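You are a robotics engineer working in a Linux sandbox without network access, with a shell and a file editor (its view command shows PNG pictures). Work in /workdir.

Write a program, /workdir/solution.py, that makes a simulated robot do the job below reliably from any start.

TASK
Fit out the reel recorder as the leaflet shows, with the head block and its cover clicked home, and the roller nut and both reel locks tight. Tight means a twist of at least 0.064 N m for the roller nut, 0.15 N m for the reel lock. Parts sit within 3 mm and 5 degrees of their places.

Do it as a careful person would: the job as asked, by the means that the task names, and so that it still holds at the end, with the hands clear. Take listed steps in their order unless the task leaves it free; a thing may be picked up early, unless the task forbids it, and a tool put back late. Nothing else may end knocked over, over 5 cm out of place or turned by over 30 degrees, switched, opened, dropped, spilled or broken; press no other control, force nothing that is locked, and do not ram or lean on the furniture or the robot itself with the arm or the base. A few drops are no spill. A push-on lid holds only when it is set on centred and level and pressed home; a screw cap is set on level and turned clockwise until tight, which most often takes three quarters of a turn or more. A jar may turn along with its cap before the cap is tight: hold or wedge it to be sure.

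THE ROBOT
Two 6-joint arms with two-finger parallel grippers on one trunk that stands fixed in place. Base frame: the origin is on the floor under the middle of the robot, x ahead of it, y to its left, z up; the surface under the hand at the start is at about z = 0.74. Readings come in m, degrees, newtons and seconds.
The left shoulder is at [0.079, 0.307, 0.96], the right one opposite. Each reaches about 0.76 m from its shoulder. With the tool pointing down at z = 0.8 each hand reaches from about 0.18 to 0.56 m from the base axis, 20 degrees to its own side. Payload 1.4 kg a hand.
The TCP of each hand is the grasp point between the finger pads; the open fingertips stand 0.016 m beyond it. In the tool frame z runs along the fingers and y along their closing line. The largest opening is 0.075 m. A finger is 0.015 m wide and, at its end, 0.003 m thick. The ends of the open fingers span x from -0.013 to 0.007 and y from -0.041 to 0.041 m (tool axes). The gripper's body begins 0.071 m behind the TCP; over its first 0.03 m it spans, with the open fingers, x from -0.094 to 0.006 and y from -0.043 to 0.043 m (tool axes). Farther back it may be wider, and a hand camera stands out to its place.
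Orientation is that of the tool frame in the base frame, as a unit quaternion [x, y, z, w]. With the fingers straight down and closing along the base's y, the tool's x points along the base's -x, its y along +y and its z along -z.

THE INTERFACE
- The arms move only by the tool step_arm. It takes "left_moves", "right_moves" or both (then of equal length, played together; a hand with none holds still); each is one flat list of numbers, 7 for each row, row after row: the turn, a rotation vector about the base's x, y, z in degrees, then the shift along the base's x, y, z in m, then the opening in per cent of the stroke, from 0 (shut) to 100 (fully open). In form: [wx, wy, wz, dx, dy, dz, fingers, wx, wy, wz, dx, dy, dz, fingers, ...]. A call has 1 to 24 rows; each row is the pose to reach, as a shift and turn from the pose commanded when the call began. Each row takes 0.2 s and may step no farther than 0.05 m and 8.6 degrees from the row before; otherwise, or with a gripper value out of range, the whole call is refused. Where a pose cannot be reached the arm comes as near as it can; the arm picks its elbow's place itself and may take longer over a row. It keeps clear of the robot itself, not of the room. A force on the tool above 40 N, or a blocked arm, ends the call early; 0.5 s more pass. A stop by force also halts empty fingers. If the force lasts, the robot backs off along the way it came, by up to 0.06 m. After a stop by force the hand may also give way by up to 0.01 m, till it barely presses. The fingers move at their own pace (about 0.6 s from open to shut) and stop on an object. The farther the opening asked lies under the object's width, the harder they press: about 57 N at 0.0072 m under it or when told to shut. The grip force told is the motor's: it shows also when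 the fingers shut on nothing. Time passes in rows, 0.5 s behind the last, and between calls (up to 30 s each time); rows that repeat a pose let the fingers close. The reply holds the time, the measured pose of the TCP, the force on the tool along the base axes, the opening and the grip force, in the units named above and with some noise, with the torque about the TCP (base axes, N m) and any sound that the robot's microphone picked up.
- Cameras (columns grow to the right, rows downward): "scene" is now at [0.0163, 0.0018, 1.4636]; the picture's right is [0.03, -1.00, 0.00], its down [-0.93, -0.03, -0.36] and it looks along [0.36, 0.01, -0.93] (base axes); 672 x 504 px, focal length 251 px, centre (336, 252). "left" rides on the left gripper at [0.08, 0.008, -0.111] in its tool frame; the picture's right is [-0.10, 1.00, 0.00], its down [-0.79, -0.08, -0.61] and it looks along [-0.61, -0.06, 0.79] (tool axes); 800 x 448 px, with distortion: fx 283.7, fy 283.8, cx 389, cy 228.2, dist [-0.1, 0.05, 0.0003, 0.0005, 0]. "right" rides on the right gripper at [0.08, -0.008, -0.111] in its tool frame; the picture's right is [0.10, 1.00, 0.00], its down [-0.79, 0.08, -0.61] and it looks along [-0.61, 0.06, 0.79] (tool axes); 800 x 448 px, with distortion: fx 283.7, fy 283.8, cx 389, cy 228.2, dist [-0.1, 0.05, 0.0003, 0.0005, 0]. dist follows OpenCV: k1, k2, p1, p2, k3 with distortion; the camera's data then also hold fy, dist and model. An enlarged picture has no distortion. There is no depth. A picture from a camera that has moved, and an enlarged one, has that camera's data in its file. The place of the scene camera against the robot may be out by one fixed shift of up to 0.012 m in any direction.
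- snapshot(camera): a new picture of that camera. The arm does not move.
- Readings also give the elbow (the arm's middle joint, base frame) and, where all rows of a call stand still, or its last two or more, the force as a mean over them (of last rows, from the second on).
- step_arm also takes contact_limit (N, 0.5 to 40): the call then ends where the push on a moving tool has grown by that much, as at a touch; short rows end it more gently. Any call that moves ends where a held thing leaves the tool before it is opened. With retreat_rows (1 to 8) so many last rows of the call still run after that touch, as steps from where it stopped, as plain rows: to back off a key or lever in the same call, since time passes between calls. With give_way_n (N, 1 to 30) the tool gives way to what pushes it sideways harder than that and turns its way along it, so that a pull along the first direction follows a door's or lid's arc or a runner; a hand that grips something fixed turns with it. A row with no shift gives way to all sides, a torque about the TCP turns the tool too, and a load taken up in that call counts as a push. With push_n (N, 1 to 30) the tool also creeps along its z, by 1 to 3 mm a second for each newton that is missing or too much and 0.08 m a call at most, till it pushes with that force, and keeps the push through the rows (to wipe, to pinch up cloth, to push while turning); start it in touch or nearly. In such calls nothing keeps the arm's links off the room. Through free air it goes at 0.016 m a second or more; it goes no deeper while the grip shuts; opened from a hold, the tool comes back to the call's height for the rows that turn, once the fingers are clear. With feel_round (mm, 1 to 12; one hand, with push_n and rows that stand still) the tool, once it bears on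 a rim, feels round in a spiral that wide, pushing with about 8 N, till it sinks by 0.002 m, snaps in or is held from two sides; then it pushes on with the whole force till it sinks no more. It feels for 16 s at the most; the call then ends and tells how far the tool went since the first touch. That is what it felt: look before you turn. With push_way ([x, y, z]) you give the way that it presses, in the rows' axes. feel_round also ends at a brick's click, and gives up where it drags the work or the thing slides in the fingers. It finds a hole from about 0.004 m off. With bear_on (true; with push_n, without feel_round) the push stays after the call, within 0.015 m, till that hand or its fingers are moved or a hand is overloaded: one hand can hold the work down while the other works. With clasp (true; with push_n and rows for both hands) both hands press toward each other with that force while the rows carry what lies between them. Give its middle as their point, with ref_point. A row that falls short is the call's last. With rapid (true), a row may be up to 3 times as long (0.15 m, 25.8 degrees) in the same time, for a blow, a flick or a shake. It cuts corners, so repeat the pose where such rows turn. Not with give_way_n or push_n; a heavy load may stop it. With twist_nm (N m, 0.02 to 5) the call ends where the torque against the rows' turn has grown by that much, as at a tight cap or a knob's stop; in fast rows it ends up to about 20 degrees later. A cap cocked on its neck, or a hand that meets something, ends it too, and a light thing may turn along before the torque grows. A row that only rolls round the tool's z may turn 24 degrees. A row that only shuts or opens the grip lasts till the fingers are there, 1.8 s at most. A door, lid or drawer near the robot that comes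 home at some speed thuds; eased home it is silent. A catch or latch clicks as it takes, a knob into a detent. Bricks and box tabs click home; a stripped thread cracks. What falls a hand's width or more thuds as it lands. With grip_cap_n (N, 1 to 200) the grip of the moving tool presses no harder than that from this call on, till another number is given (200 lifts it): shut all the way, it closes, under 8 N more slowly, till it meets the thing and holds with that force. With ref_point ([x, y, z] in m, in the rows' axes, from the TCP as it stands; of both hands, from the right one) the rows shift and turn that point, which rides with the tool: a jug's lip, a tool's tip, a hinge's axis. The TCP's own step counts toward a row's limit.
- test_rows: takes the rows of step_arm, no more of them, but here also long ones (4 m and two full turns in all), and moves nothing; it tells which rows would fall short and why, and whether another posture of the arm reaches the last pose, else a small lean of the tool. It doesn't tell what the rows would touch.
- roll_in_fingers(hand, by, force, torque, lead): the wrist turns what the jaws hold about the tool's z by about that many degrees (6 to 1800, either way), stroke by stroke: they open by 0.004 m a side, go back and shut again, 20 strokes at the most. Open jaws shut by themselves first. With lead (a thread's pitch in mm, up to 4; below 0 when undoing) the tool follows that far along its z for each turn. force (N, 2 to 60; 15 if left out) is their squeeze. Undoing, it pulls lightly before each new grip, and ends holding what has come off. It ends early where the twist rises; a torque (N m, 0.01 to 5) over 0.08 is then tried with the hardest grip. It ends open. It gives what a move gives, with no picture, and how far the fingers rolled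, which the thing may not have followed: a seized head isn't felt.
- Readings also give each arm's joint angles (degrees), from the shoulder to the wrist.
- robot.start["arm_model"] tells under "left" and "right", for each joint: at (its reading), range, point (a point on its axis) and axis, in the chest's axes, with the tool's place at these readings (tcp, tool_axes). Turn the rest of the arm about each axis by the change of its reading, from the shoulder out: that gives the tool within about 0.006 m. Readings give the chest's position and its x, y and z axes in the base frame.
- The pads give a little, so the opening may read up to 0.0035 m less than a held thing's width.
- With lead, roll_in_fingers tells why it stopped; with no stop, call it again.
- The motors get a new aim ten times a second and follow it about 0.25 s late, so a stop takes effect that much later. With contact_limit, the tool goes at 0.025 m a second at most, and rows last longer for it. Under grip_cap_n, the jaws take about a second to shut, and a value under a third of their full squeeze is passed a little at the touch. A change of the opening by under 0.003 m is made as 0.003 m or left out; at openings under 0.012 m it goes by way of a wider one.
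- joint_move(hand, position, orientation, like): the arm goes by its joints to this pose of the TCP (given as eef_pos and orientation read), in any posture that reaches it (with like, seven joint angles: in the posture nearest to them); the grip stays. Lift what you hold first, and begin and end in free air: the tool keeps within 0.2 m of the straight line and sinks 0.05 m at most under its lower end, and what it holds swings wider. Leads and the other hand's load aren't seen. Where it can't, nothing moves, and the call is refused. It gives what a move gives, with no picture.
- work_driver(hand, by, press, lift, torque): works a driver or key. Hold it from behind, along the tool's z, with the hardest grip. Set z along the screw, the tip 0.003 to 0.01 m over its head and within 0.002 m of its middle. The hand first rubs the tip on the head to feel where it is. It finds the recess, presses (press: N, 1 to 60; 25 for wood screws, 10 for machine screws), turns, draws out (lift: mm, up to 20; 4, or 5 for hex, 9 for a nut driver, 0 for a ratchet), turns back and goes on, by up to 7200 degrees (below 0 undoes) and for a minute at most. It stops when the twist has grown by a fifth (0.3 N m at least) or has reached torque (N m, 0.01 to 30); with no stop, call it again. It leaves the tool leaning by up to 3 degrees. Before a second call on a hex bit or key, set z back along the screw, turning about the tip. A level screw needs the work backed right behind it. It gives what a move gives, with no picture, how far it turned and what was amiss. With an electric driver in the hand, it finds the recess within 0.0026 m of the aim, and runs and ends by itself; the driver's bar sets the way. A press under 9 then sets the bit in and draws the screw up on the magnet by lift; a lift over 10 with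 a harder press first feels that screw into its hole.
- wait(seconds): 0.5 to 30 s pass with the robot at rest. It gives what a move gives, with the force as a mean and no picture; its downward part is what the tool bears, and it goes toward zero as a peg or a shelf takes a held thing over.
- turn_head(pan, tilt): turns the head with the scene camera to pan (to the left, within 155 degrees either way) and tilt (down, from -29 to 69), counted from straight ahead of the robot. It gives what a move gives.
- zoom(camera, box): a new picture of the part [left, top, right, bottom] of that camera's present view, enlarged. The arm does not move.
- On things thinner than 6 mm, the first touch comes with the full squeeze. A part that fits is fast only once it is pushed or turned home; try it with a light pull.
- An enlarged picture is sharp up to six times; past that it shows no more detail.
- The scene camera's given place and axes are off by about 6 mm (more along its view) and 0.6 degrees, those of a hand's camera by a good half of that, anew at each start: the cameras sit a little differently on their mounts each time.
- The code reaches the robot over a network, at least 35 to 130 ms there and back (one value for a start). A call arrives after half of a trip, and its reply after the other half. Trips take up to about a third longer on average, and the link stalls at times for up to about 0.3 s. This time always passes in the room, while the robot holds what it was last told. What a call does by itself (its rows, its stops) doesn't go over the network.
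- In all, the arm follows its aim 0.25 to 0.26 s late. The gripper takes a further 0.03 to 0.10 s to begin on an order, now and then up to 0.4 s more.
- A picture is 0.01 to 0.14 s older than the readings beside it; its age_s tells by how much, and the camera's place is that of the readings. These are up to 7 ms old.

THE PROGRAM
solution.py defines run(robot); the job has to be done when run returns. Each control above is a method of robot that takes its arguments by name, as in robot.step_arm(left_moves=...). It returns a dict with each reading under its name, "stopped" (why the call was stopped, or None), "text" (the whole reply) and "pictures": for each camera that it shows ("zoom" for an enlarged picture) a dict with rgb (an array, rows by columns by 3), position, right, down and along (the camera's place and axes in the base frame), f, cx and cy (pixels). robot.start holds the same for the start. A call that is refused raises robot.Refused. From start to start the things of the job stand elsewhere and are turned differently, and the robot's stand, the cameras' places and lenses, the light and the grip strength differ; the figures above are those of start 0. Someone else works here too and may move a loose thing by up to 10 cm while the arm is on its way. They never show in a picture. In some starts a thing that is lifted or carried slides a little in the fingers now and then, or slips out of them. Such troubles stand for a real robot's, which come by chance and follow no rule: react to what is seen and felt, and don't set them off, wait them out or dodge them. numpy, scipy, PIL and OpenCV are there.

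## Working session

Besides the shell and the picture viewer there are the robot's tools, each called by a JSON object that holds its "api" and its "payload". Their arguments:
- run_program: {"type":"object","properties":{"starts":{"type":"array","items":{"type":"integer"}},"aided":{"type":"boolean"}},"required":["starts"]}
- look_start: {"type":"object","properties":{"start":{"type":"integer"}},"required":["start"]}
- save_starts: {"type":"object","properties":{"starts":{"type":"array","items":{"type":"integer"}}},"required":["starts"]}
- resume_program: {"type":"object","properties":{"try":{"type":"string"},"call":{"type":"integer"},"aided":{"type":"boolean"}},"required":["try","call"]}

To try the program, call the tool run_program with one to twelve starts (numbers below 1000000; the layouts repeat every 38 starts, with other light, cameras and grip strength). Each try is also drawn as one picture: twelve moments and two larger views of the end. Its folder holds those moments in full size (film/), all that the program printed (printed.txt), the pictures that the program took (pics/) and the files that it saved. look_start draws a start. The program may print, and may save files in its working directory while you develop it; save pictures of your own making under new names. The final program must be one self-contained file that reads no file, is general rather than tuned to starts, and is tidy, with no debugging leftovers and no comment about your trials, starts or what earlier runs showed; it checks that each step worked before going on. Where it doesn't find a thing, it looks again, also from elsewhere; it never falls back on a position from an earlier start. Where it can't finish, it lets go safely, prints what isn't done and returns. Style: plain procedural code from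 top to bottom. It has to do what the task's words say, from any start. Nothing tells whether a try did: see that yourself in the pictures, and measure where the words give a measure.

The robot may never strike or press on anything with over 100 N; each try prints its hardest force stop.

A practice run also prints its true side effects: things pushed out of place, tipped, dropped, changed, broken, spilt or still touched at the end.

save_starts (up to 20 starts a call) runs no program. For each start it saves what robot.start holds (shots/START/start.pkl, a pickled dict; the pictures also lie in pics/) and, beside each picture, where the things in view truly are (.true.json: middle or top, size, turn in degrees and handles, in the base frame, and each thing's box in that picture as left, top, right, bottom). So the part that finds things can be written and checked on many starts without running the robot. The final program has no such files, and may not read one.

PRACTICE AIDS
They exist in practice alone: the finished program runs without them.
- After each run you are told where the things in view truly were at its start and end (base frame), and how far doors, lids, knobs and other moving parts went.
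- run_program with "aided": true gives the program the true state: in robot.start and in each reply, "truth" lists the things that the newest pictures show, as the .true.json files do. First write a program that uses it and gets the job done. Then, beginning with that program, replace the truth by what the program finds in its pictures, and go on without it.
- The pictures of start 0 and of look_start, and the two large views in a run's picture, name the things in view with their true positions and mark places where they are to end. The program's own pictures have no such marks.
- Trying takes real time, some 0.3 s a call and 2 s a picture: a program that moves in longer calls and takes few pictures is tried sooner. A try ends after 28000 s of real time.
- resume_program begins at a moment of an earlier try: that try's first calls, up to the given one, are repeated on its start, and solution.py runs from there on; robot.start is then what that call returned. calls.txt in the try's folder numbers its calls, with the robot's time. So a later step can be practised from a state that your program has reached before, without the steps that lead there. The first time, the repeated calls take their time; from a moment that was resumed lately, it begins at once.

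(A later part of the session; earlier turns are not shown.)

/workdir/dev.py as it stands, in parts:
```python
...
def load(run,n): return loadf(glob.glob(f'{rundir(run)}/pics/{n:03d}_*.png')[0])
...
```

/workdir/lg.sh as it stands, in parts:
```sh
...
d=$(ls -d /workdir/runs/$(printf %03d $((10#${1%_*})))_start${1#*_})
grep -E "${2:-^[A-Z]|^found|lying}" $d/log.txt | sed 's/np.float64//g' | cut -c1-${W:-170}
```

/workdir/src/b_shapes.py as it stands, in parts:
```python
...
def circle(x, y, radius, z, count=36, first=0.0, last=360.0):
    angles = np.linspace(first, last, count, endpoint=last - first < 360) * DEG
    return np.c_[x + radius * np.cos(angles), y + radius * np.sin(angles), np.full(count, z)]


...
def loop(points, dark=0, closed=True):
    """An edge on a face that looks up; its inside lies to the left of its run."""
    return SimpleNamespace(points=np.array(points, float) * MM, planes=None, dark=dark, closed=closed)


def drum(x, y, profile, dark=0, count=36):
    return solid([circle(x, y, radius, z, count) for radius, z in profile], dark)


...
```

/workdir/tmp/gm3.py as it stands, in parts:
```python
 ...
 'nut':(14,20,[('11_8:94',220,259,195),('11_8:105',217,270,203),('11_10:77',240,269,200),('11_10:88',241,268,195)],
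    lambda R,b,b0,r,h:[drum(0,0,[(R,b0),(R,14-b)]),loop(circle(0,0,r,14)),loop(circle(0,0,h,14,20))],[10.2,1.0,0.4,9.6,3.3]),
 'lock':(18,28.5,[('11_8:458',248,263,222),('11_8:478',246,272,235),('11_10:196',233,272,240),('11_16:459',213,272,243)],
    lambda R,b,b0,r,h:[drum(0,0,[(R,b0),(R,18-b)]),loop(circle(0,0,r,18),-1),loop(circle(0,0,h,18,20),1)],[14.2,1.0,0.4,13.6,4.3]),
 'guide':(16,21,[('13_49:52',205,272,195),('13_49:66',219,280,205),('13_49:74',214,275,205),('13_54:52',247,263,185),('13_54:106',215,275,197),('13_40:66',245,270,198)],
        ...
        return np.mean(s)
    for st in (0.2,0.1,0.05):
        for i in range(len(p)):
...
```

View /workdir/tmp/m.png

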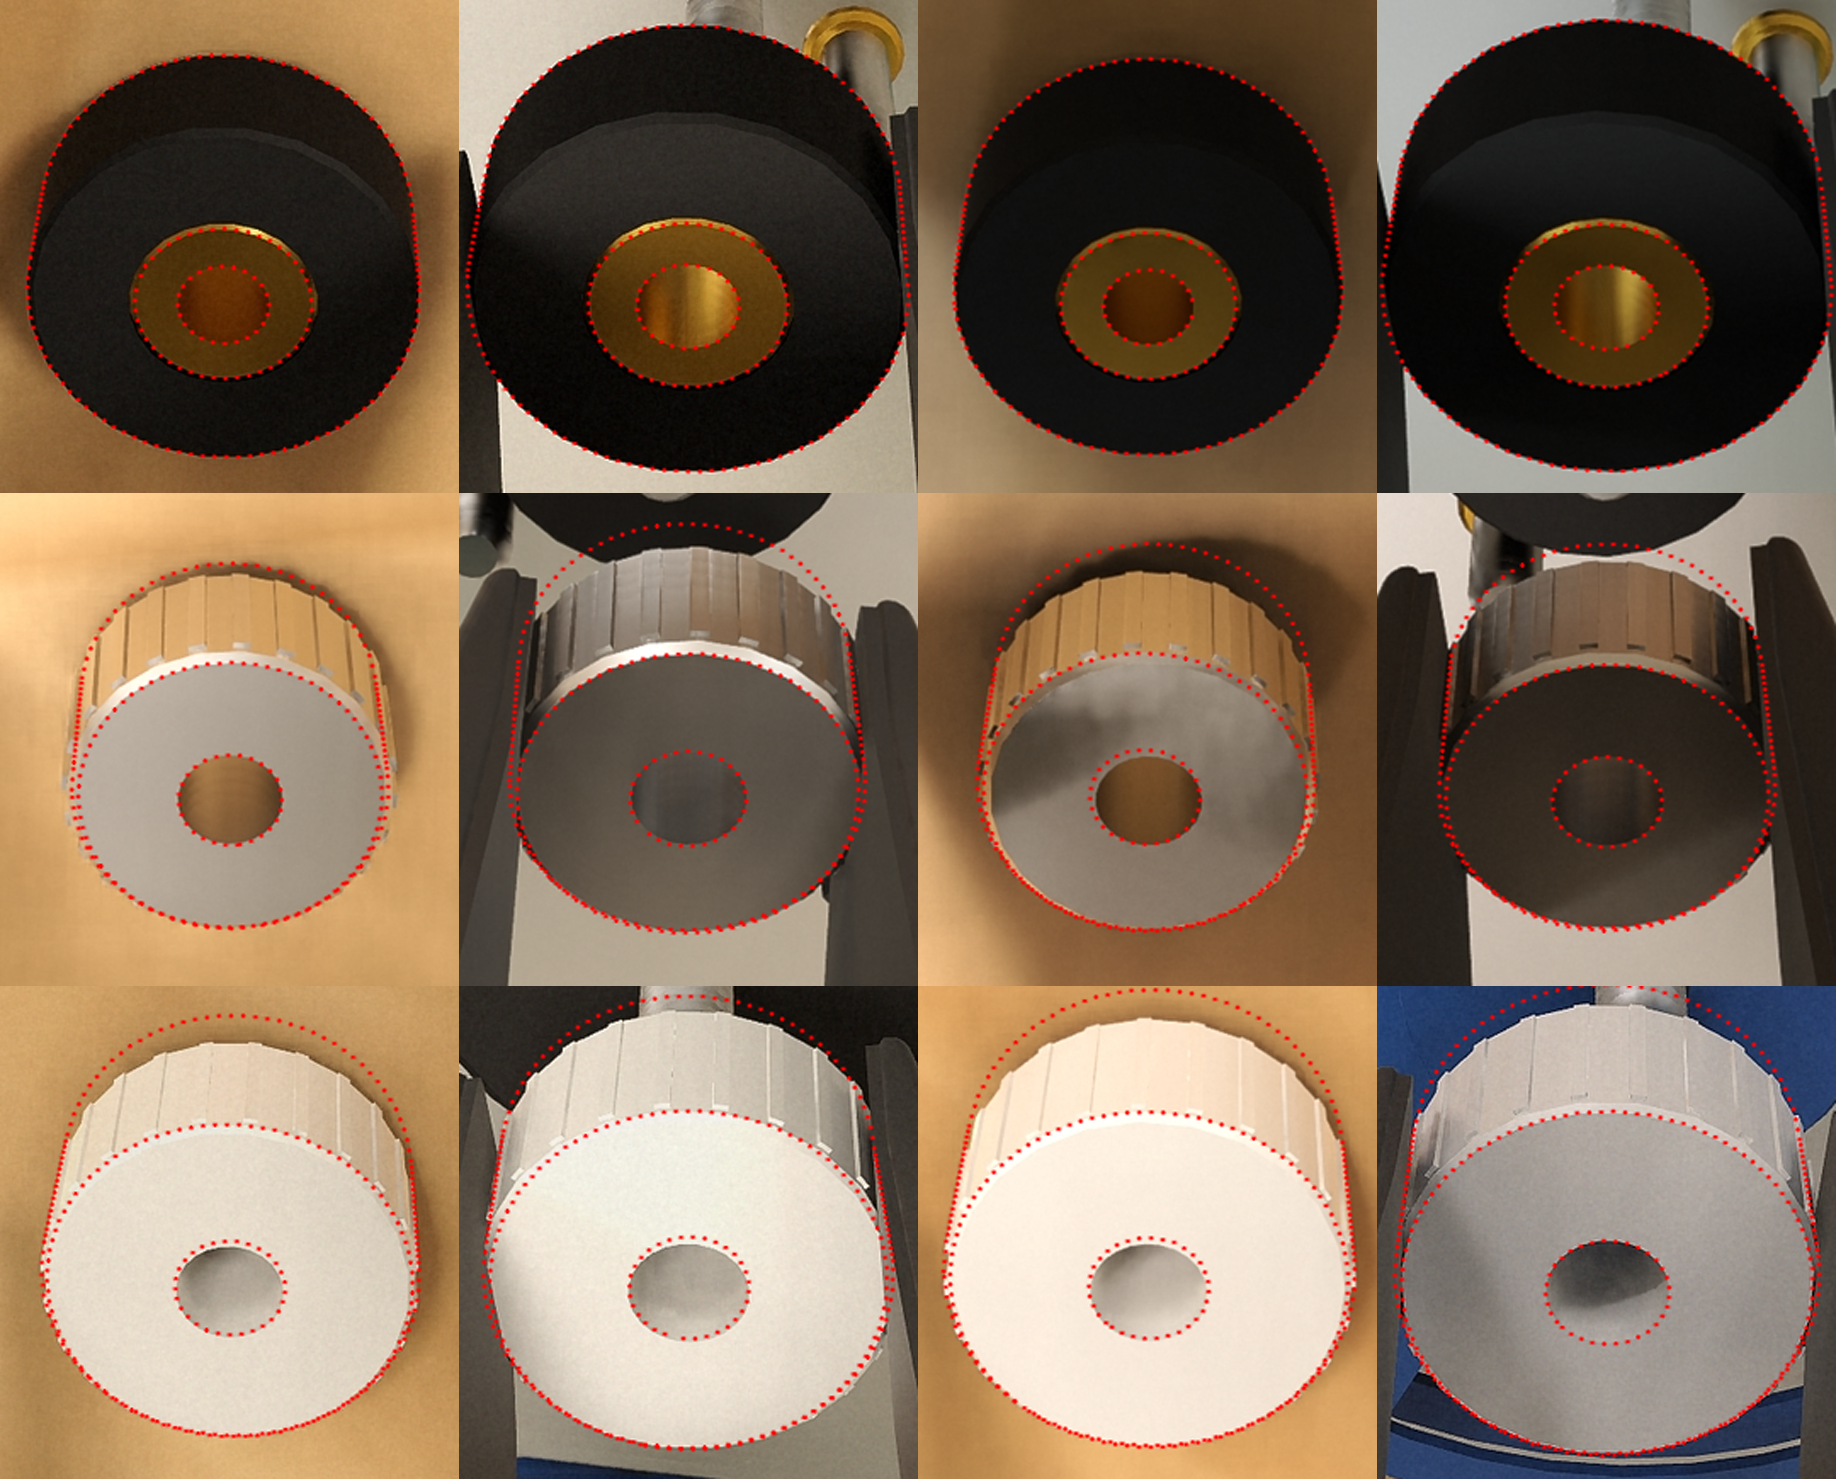

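```bash
cd /workdir && sed -i 's/\[10.2,1.0,0.4,9.6,3.3\]/[10.35,1.0,3.4,9.6,3.2]/; s/\[14.2,1.0,0.4,13.6,4.3\]/[14.5,1.0,4.4,13.9,4.1]/; s/for st in (0.2,0.1,0.05)/for st in (0.3,0.2,0.1,0.05)/' tmp/gm3.py && python3 tmp/gm3.py nut lock | sed 's/np.float64//g'; python3 - <<'EOF'
import json,glob
f=glob.glob('/workdir/shots/8/pics/*scene*.true.json')[0]
for t in json.load(open(f)):
    print({k:v for k,v in t.items() if k in('name','size','foot_top_z')})
EOF
```

```text
nut [10.35  1.    3.7   9.6   3.2 ] 0.533
nut [10.35  1.    3.9   9.6   3.2 ] 0.549
nut [10.35  1.    4.    9.6   3.2 ] 0.554
nut [10.35  1.    4.05  9.6   3.25] 0.562
11_8:94 [((0.86), (158.7), 4.1), ((0.96), (159.0), 0.8), ((0.96), (159.2), 0.7)] z 744.4
11_8:105 [((0.78), (144.2), 2.0), ((0.79), (144.4), 2.0), ((0.79), (144.5), 2.0)] z 867.0
11_10:77 [((0.94), (156.4), 2.8), ((0.93), (156.6), 2.7), ((0.95), (156.6), 2.7)] z 753.1
11_10:88 [((0.82), (150.1), 2.4), ((0.81), (150.2), 2.4), ((0.81), (150.2), 2.4)] z 869.7
lock [14.5  1.   4.7 13.9  3.8] 0.487
lock [14.5  1.   4.9 13.9  3.8] 0.493
lock [14.5  0.9  5.  13.9  3.7] 0.498
lock [14.45  0.85  5.05 13.9   3.75] 0.502
11_8:458 [((0.85), (173.9), 4.5), ((0.86), (174.2), 4.5), ((0.86), (174.6), 4.7)] z 745.7
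11_8:478 [((0.73), (159.9), 2.7), ((0.72), (159.9), 2.7), ((0.72), (160.0), 2.7)] z 853.2
11_10:196 [((0.86), (161.4), 2.9), ((0.85), (161.4), 2.9), ((0.86), (161.4), 2.9)] z 753.2
11_16:459 [((0.76), (155.8), 3.4), ((0.76), (155.8), 3.4), ((0.75), (155.9), 3.4)] z 866.0Traceback (most recent call last):
  File "<stdin>", line 4, in <module>
AttributeError: 'str' object has no attribute 'items'
```

View /workdir/tmp/m.png

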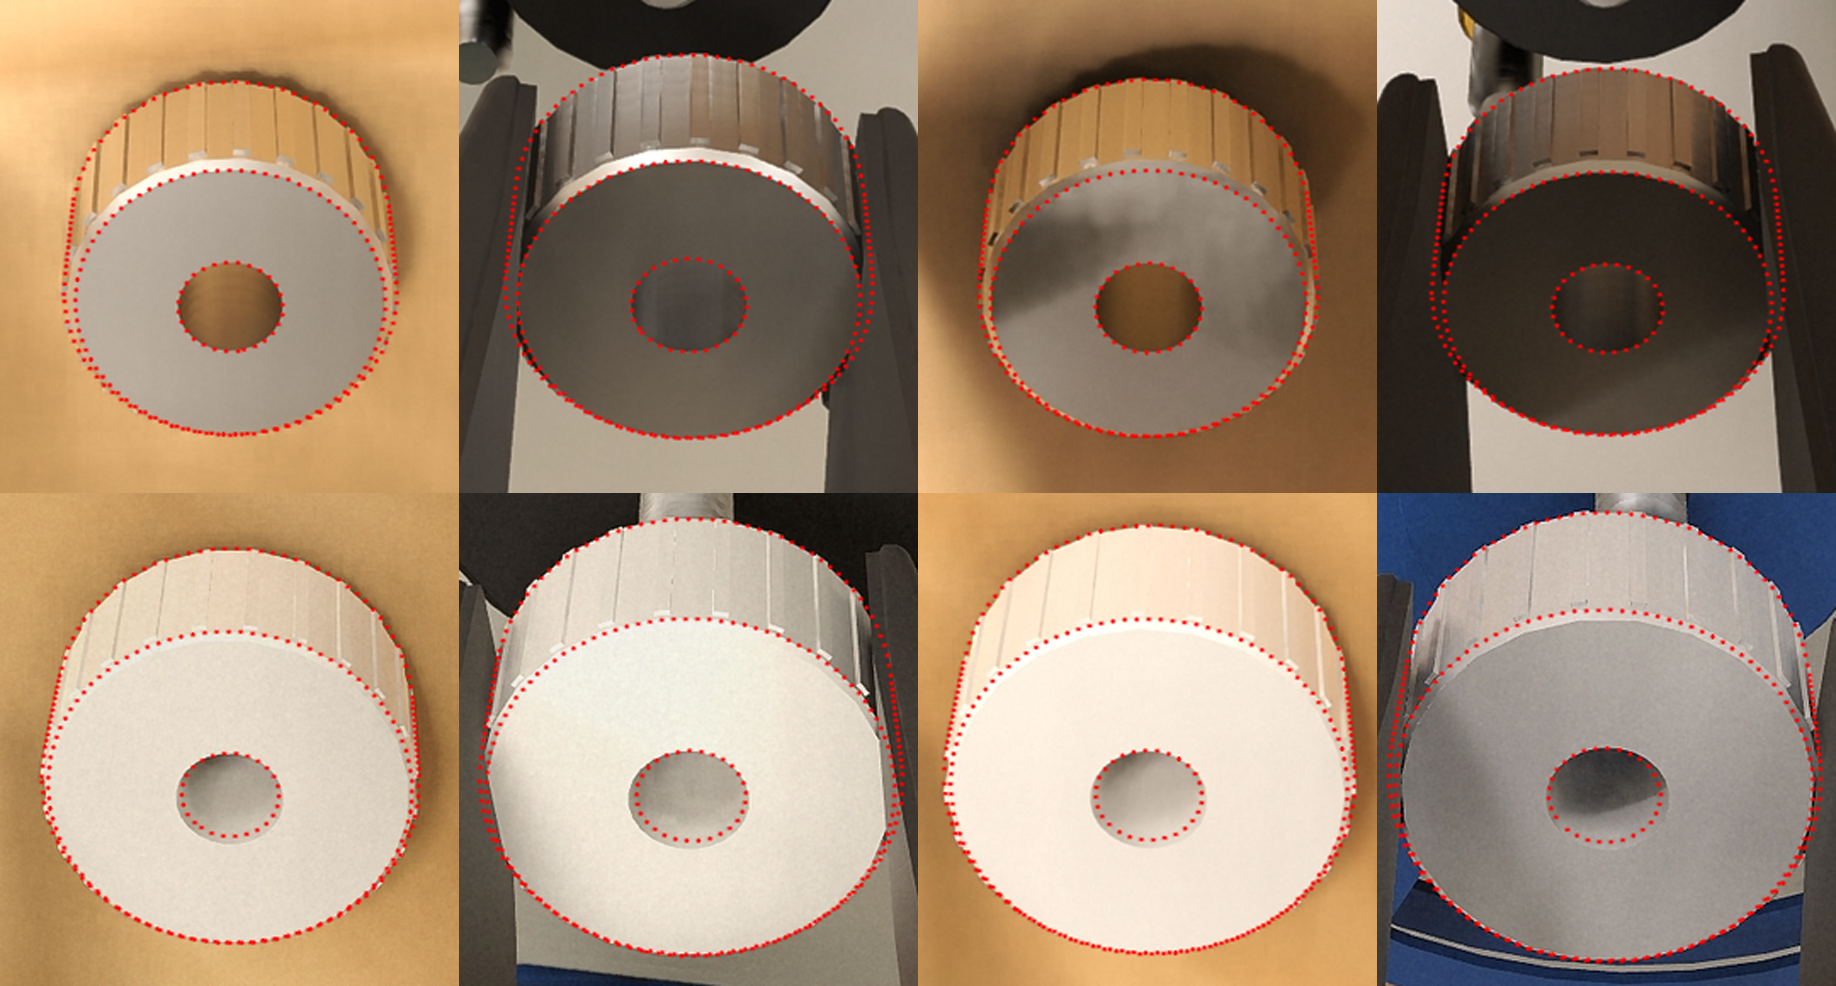

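```bash
cd /workdir && python3 - <<'EOF'
s=open('tmp/gm3.py').read()
s=s.replace("lambda R,b,b0,r,h:[drum(0,0,[(R,b0),(R,18-b)]),loop(circle(0,0,r,18),-1),loop(circle(0,0,h,18,20),1)],[14.5,1.0,4.4,13.9,4.1]",
"lambda R,b0,r,z,h:[drum(0,0,[(R,b0),(R,16.8),(13.5,18)]),loop(circle(0,0,r,z),-1),loop(circle(0,0,h,18,20),1)],[14.4,4.8,14.05,17.4,4.15]")
s=s.replace("for st in (0.3,0.2,0.1,0.05)","for st in (0.1,0.1,0.05)")
open('tmp/gm3.py','w').write(s)
EOF
python3 tmp/gm3.py lock | sed 's/np.float64//g'; python3 - <<'EOF'
import json,glob
f=glob.glob('/workdir/shots/8/pics/*scene*.true.json')[0]
d=json.load(open(f)); 
for t in (d['things'] if 'things' in d else d):
    print({k:v for k,v in t.items() if k in('name','size','foot_top_z')})
EOF
```

```text
lock [14.4   4.9  14.05 17.4   4.15] 0.563
lock [14.4   4.9  14.05 17.4   4.15] 0.563
lock [14.45  4.85 14.05 17.4   4.1 ] 0.572
11_8:458 [((0.92), (173.5), 3.7), ((0.93), (173.6), 3.8), ((0.92), (173.7), 3.8)] z 746.2
11_8:478 [((0.79), (158.8), 1.6), ((0.79), (158.8), 1.6), ((0.78), (158.9), 1.6)] z 854.1
11_10:196 [((0.93), (160.9), 3.8), ((0.93), (160.9), 3.8), ((0.93), (161.0), 3.8)] z 753.7
11_16:459 [((0.76), (154.9), 2.2), ((0.75), (155.0), 2.2), ((0.76), (155.0), 2.2)] z 866.8
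{'name': 'reel recorder', 'size': [0.306, 0.224, 0.101], 'foot_top_z': [0.74, 0.841]}
{'name': 'guide roller', 'size': [0.023, 0.022, 0.016], 'foot_top_z': [0.74, 0.756]}
{'name': 'guide roller', 'size': [0.023, 0.022, 0.016], 'foot_top_z': [0.74, 0.756]}
{'name': 'rubber pinch roller', 'size': [0.029, 0.028, 0.012], 'foot_top_z': [0.74, 0.752]}
{'name': 'red tape reel', 'size': [0.127, 0.127, 0.012], 'foot_top_z': [0.74, 0.752]}
{'name': 'empty blue reel', 'size': [0.127, 0.127, 0.012], 'foot_top_z': [0.74, 0.752]}
{'name': 'head block', 'size': [0.06, 0.026, 0.019], 'foot_top_z': [0.74, 0.759]}
{'name': 'head cover', 'size': [0.079, 0.041, 0.032], 'foot_top_z': [0.74, 0.772]}
{'name': 'roller nut', 'size': [0.021, 0.02, 0.014], 'foot_top_z': [0.74, 0.754]}
{'name': 'reel lock', 'size': [0.03, 0.029, 0.018], 'foot_top_z': [0.74, 0.758]}
{'name': 'reel lock', 'size': [0.03, 0.029, 0.018], 'foot_top_z': [0.74, 0.758]}
```

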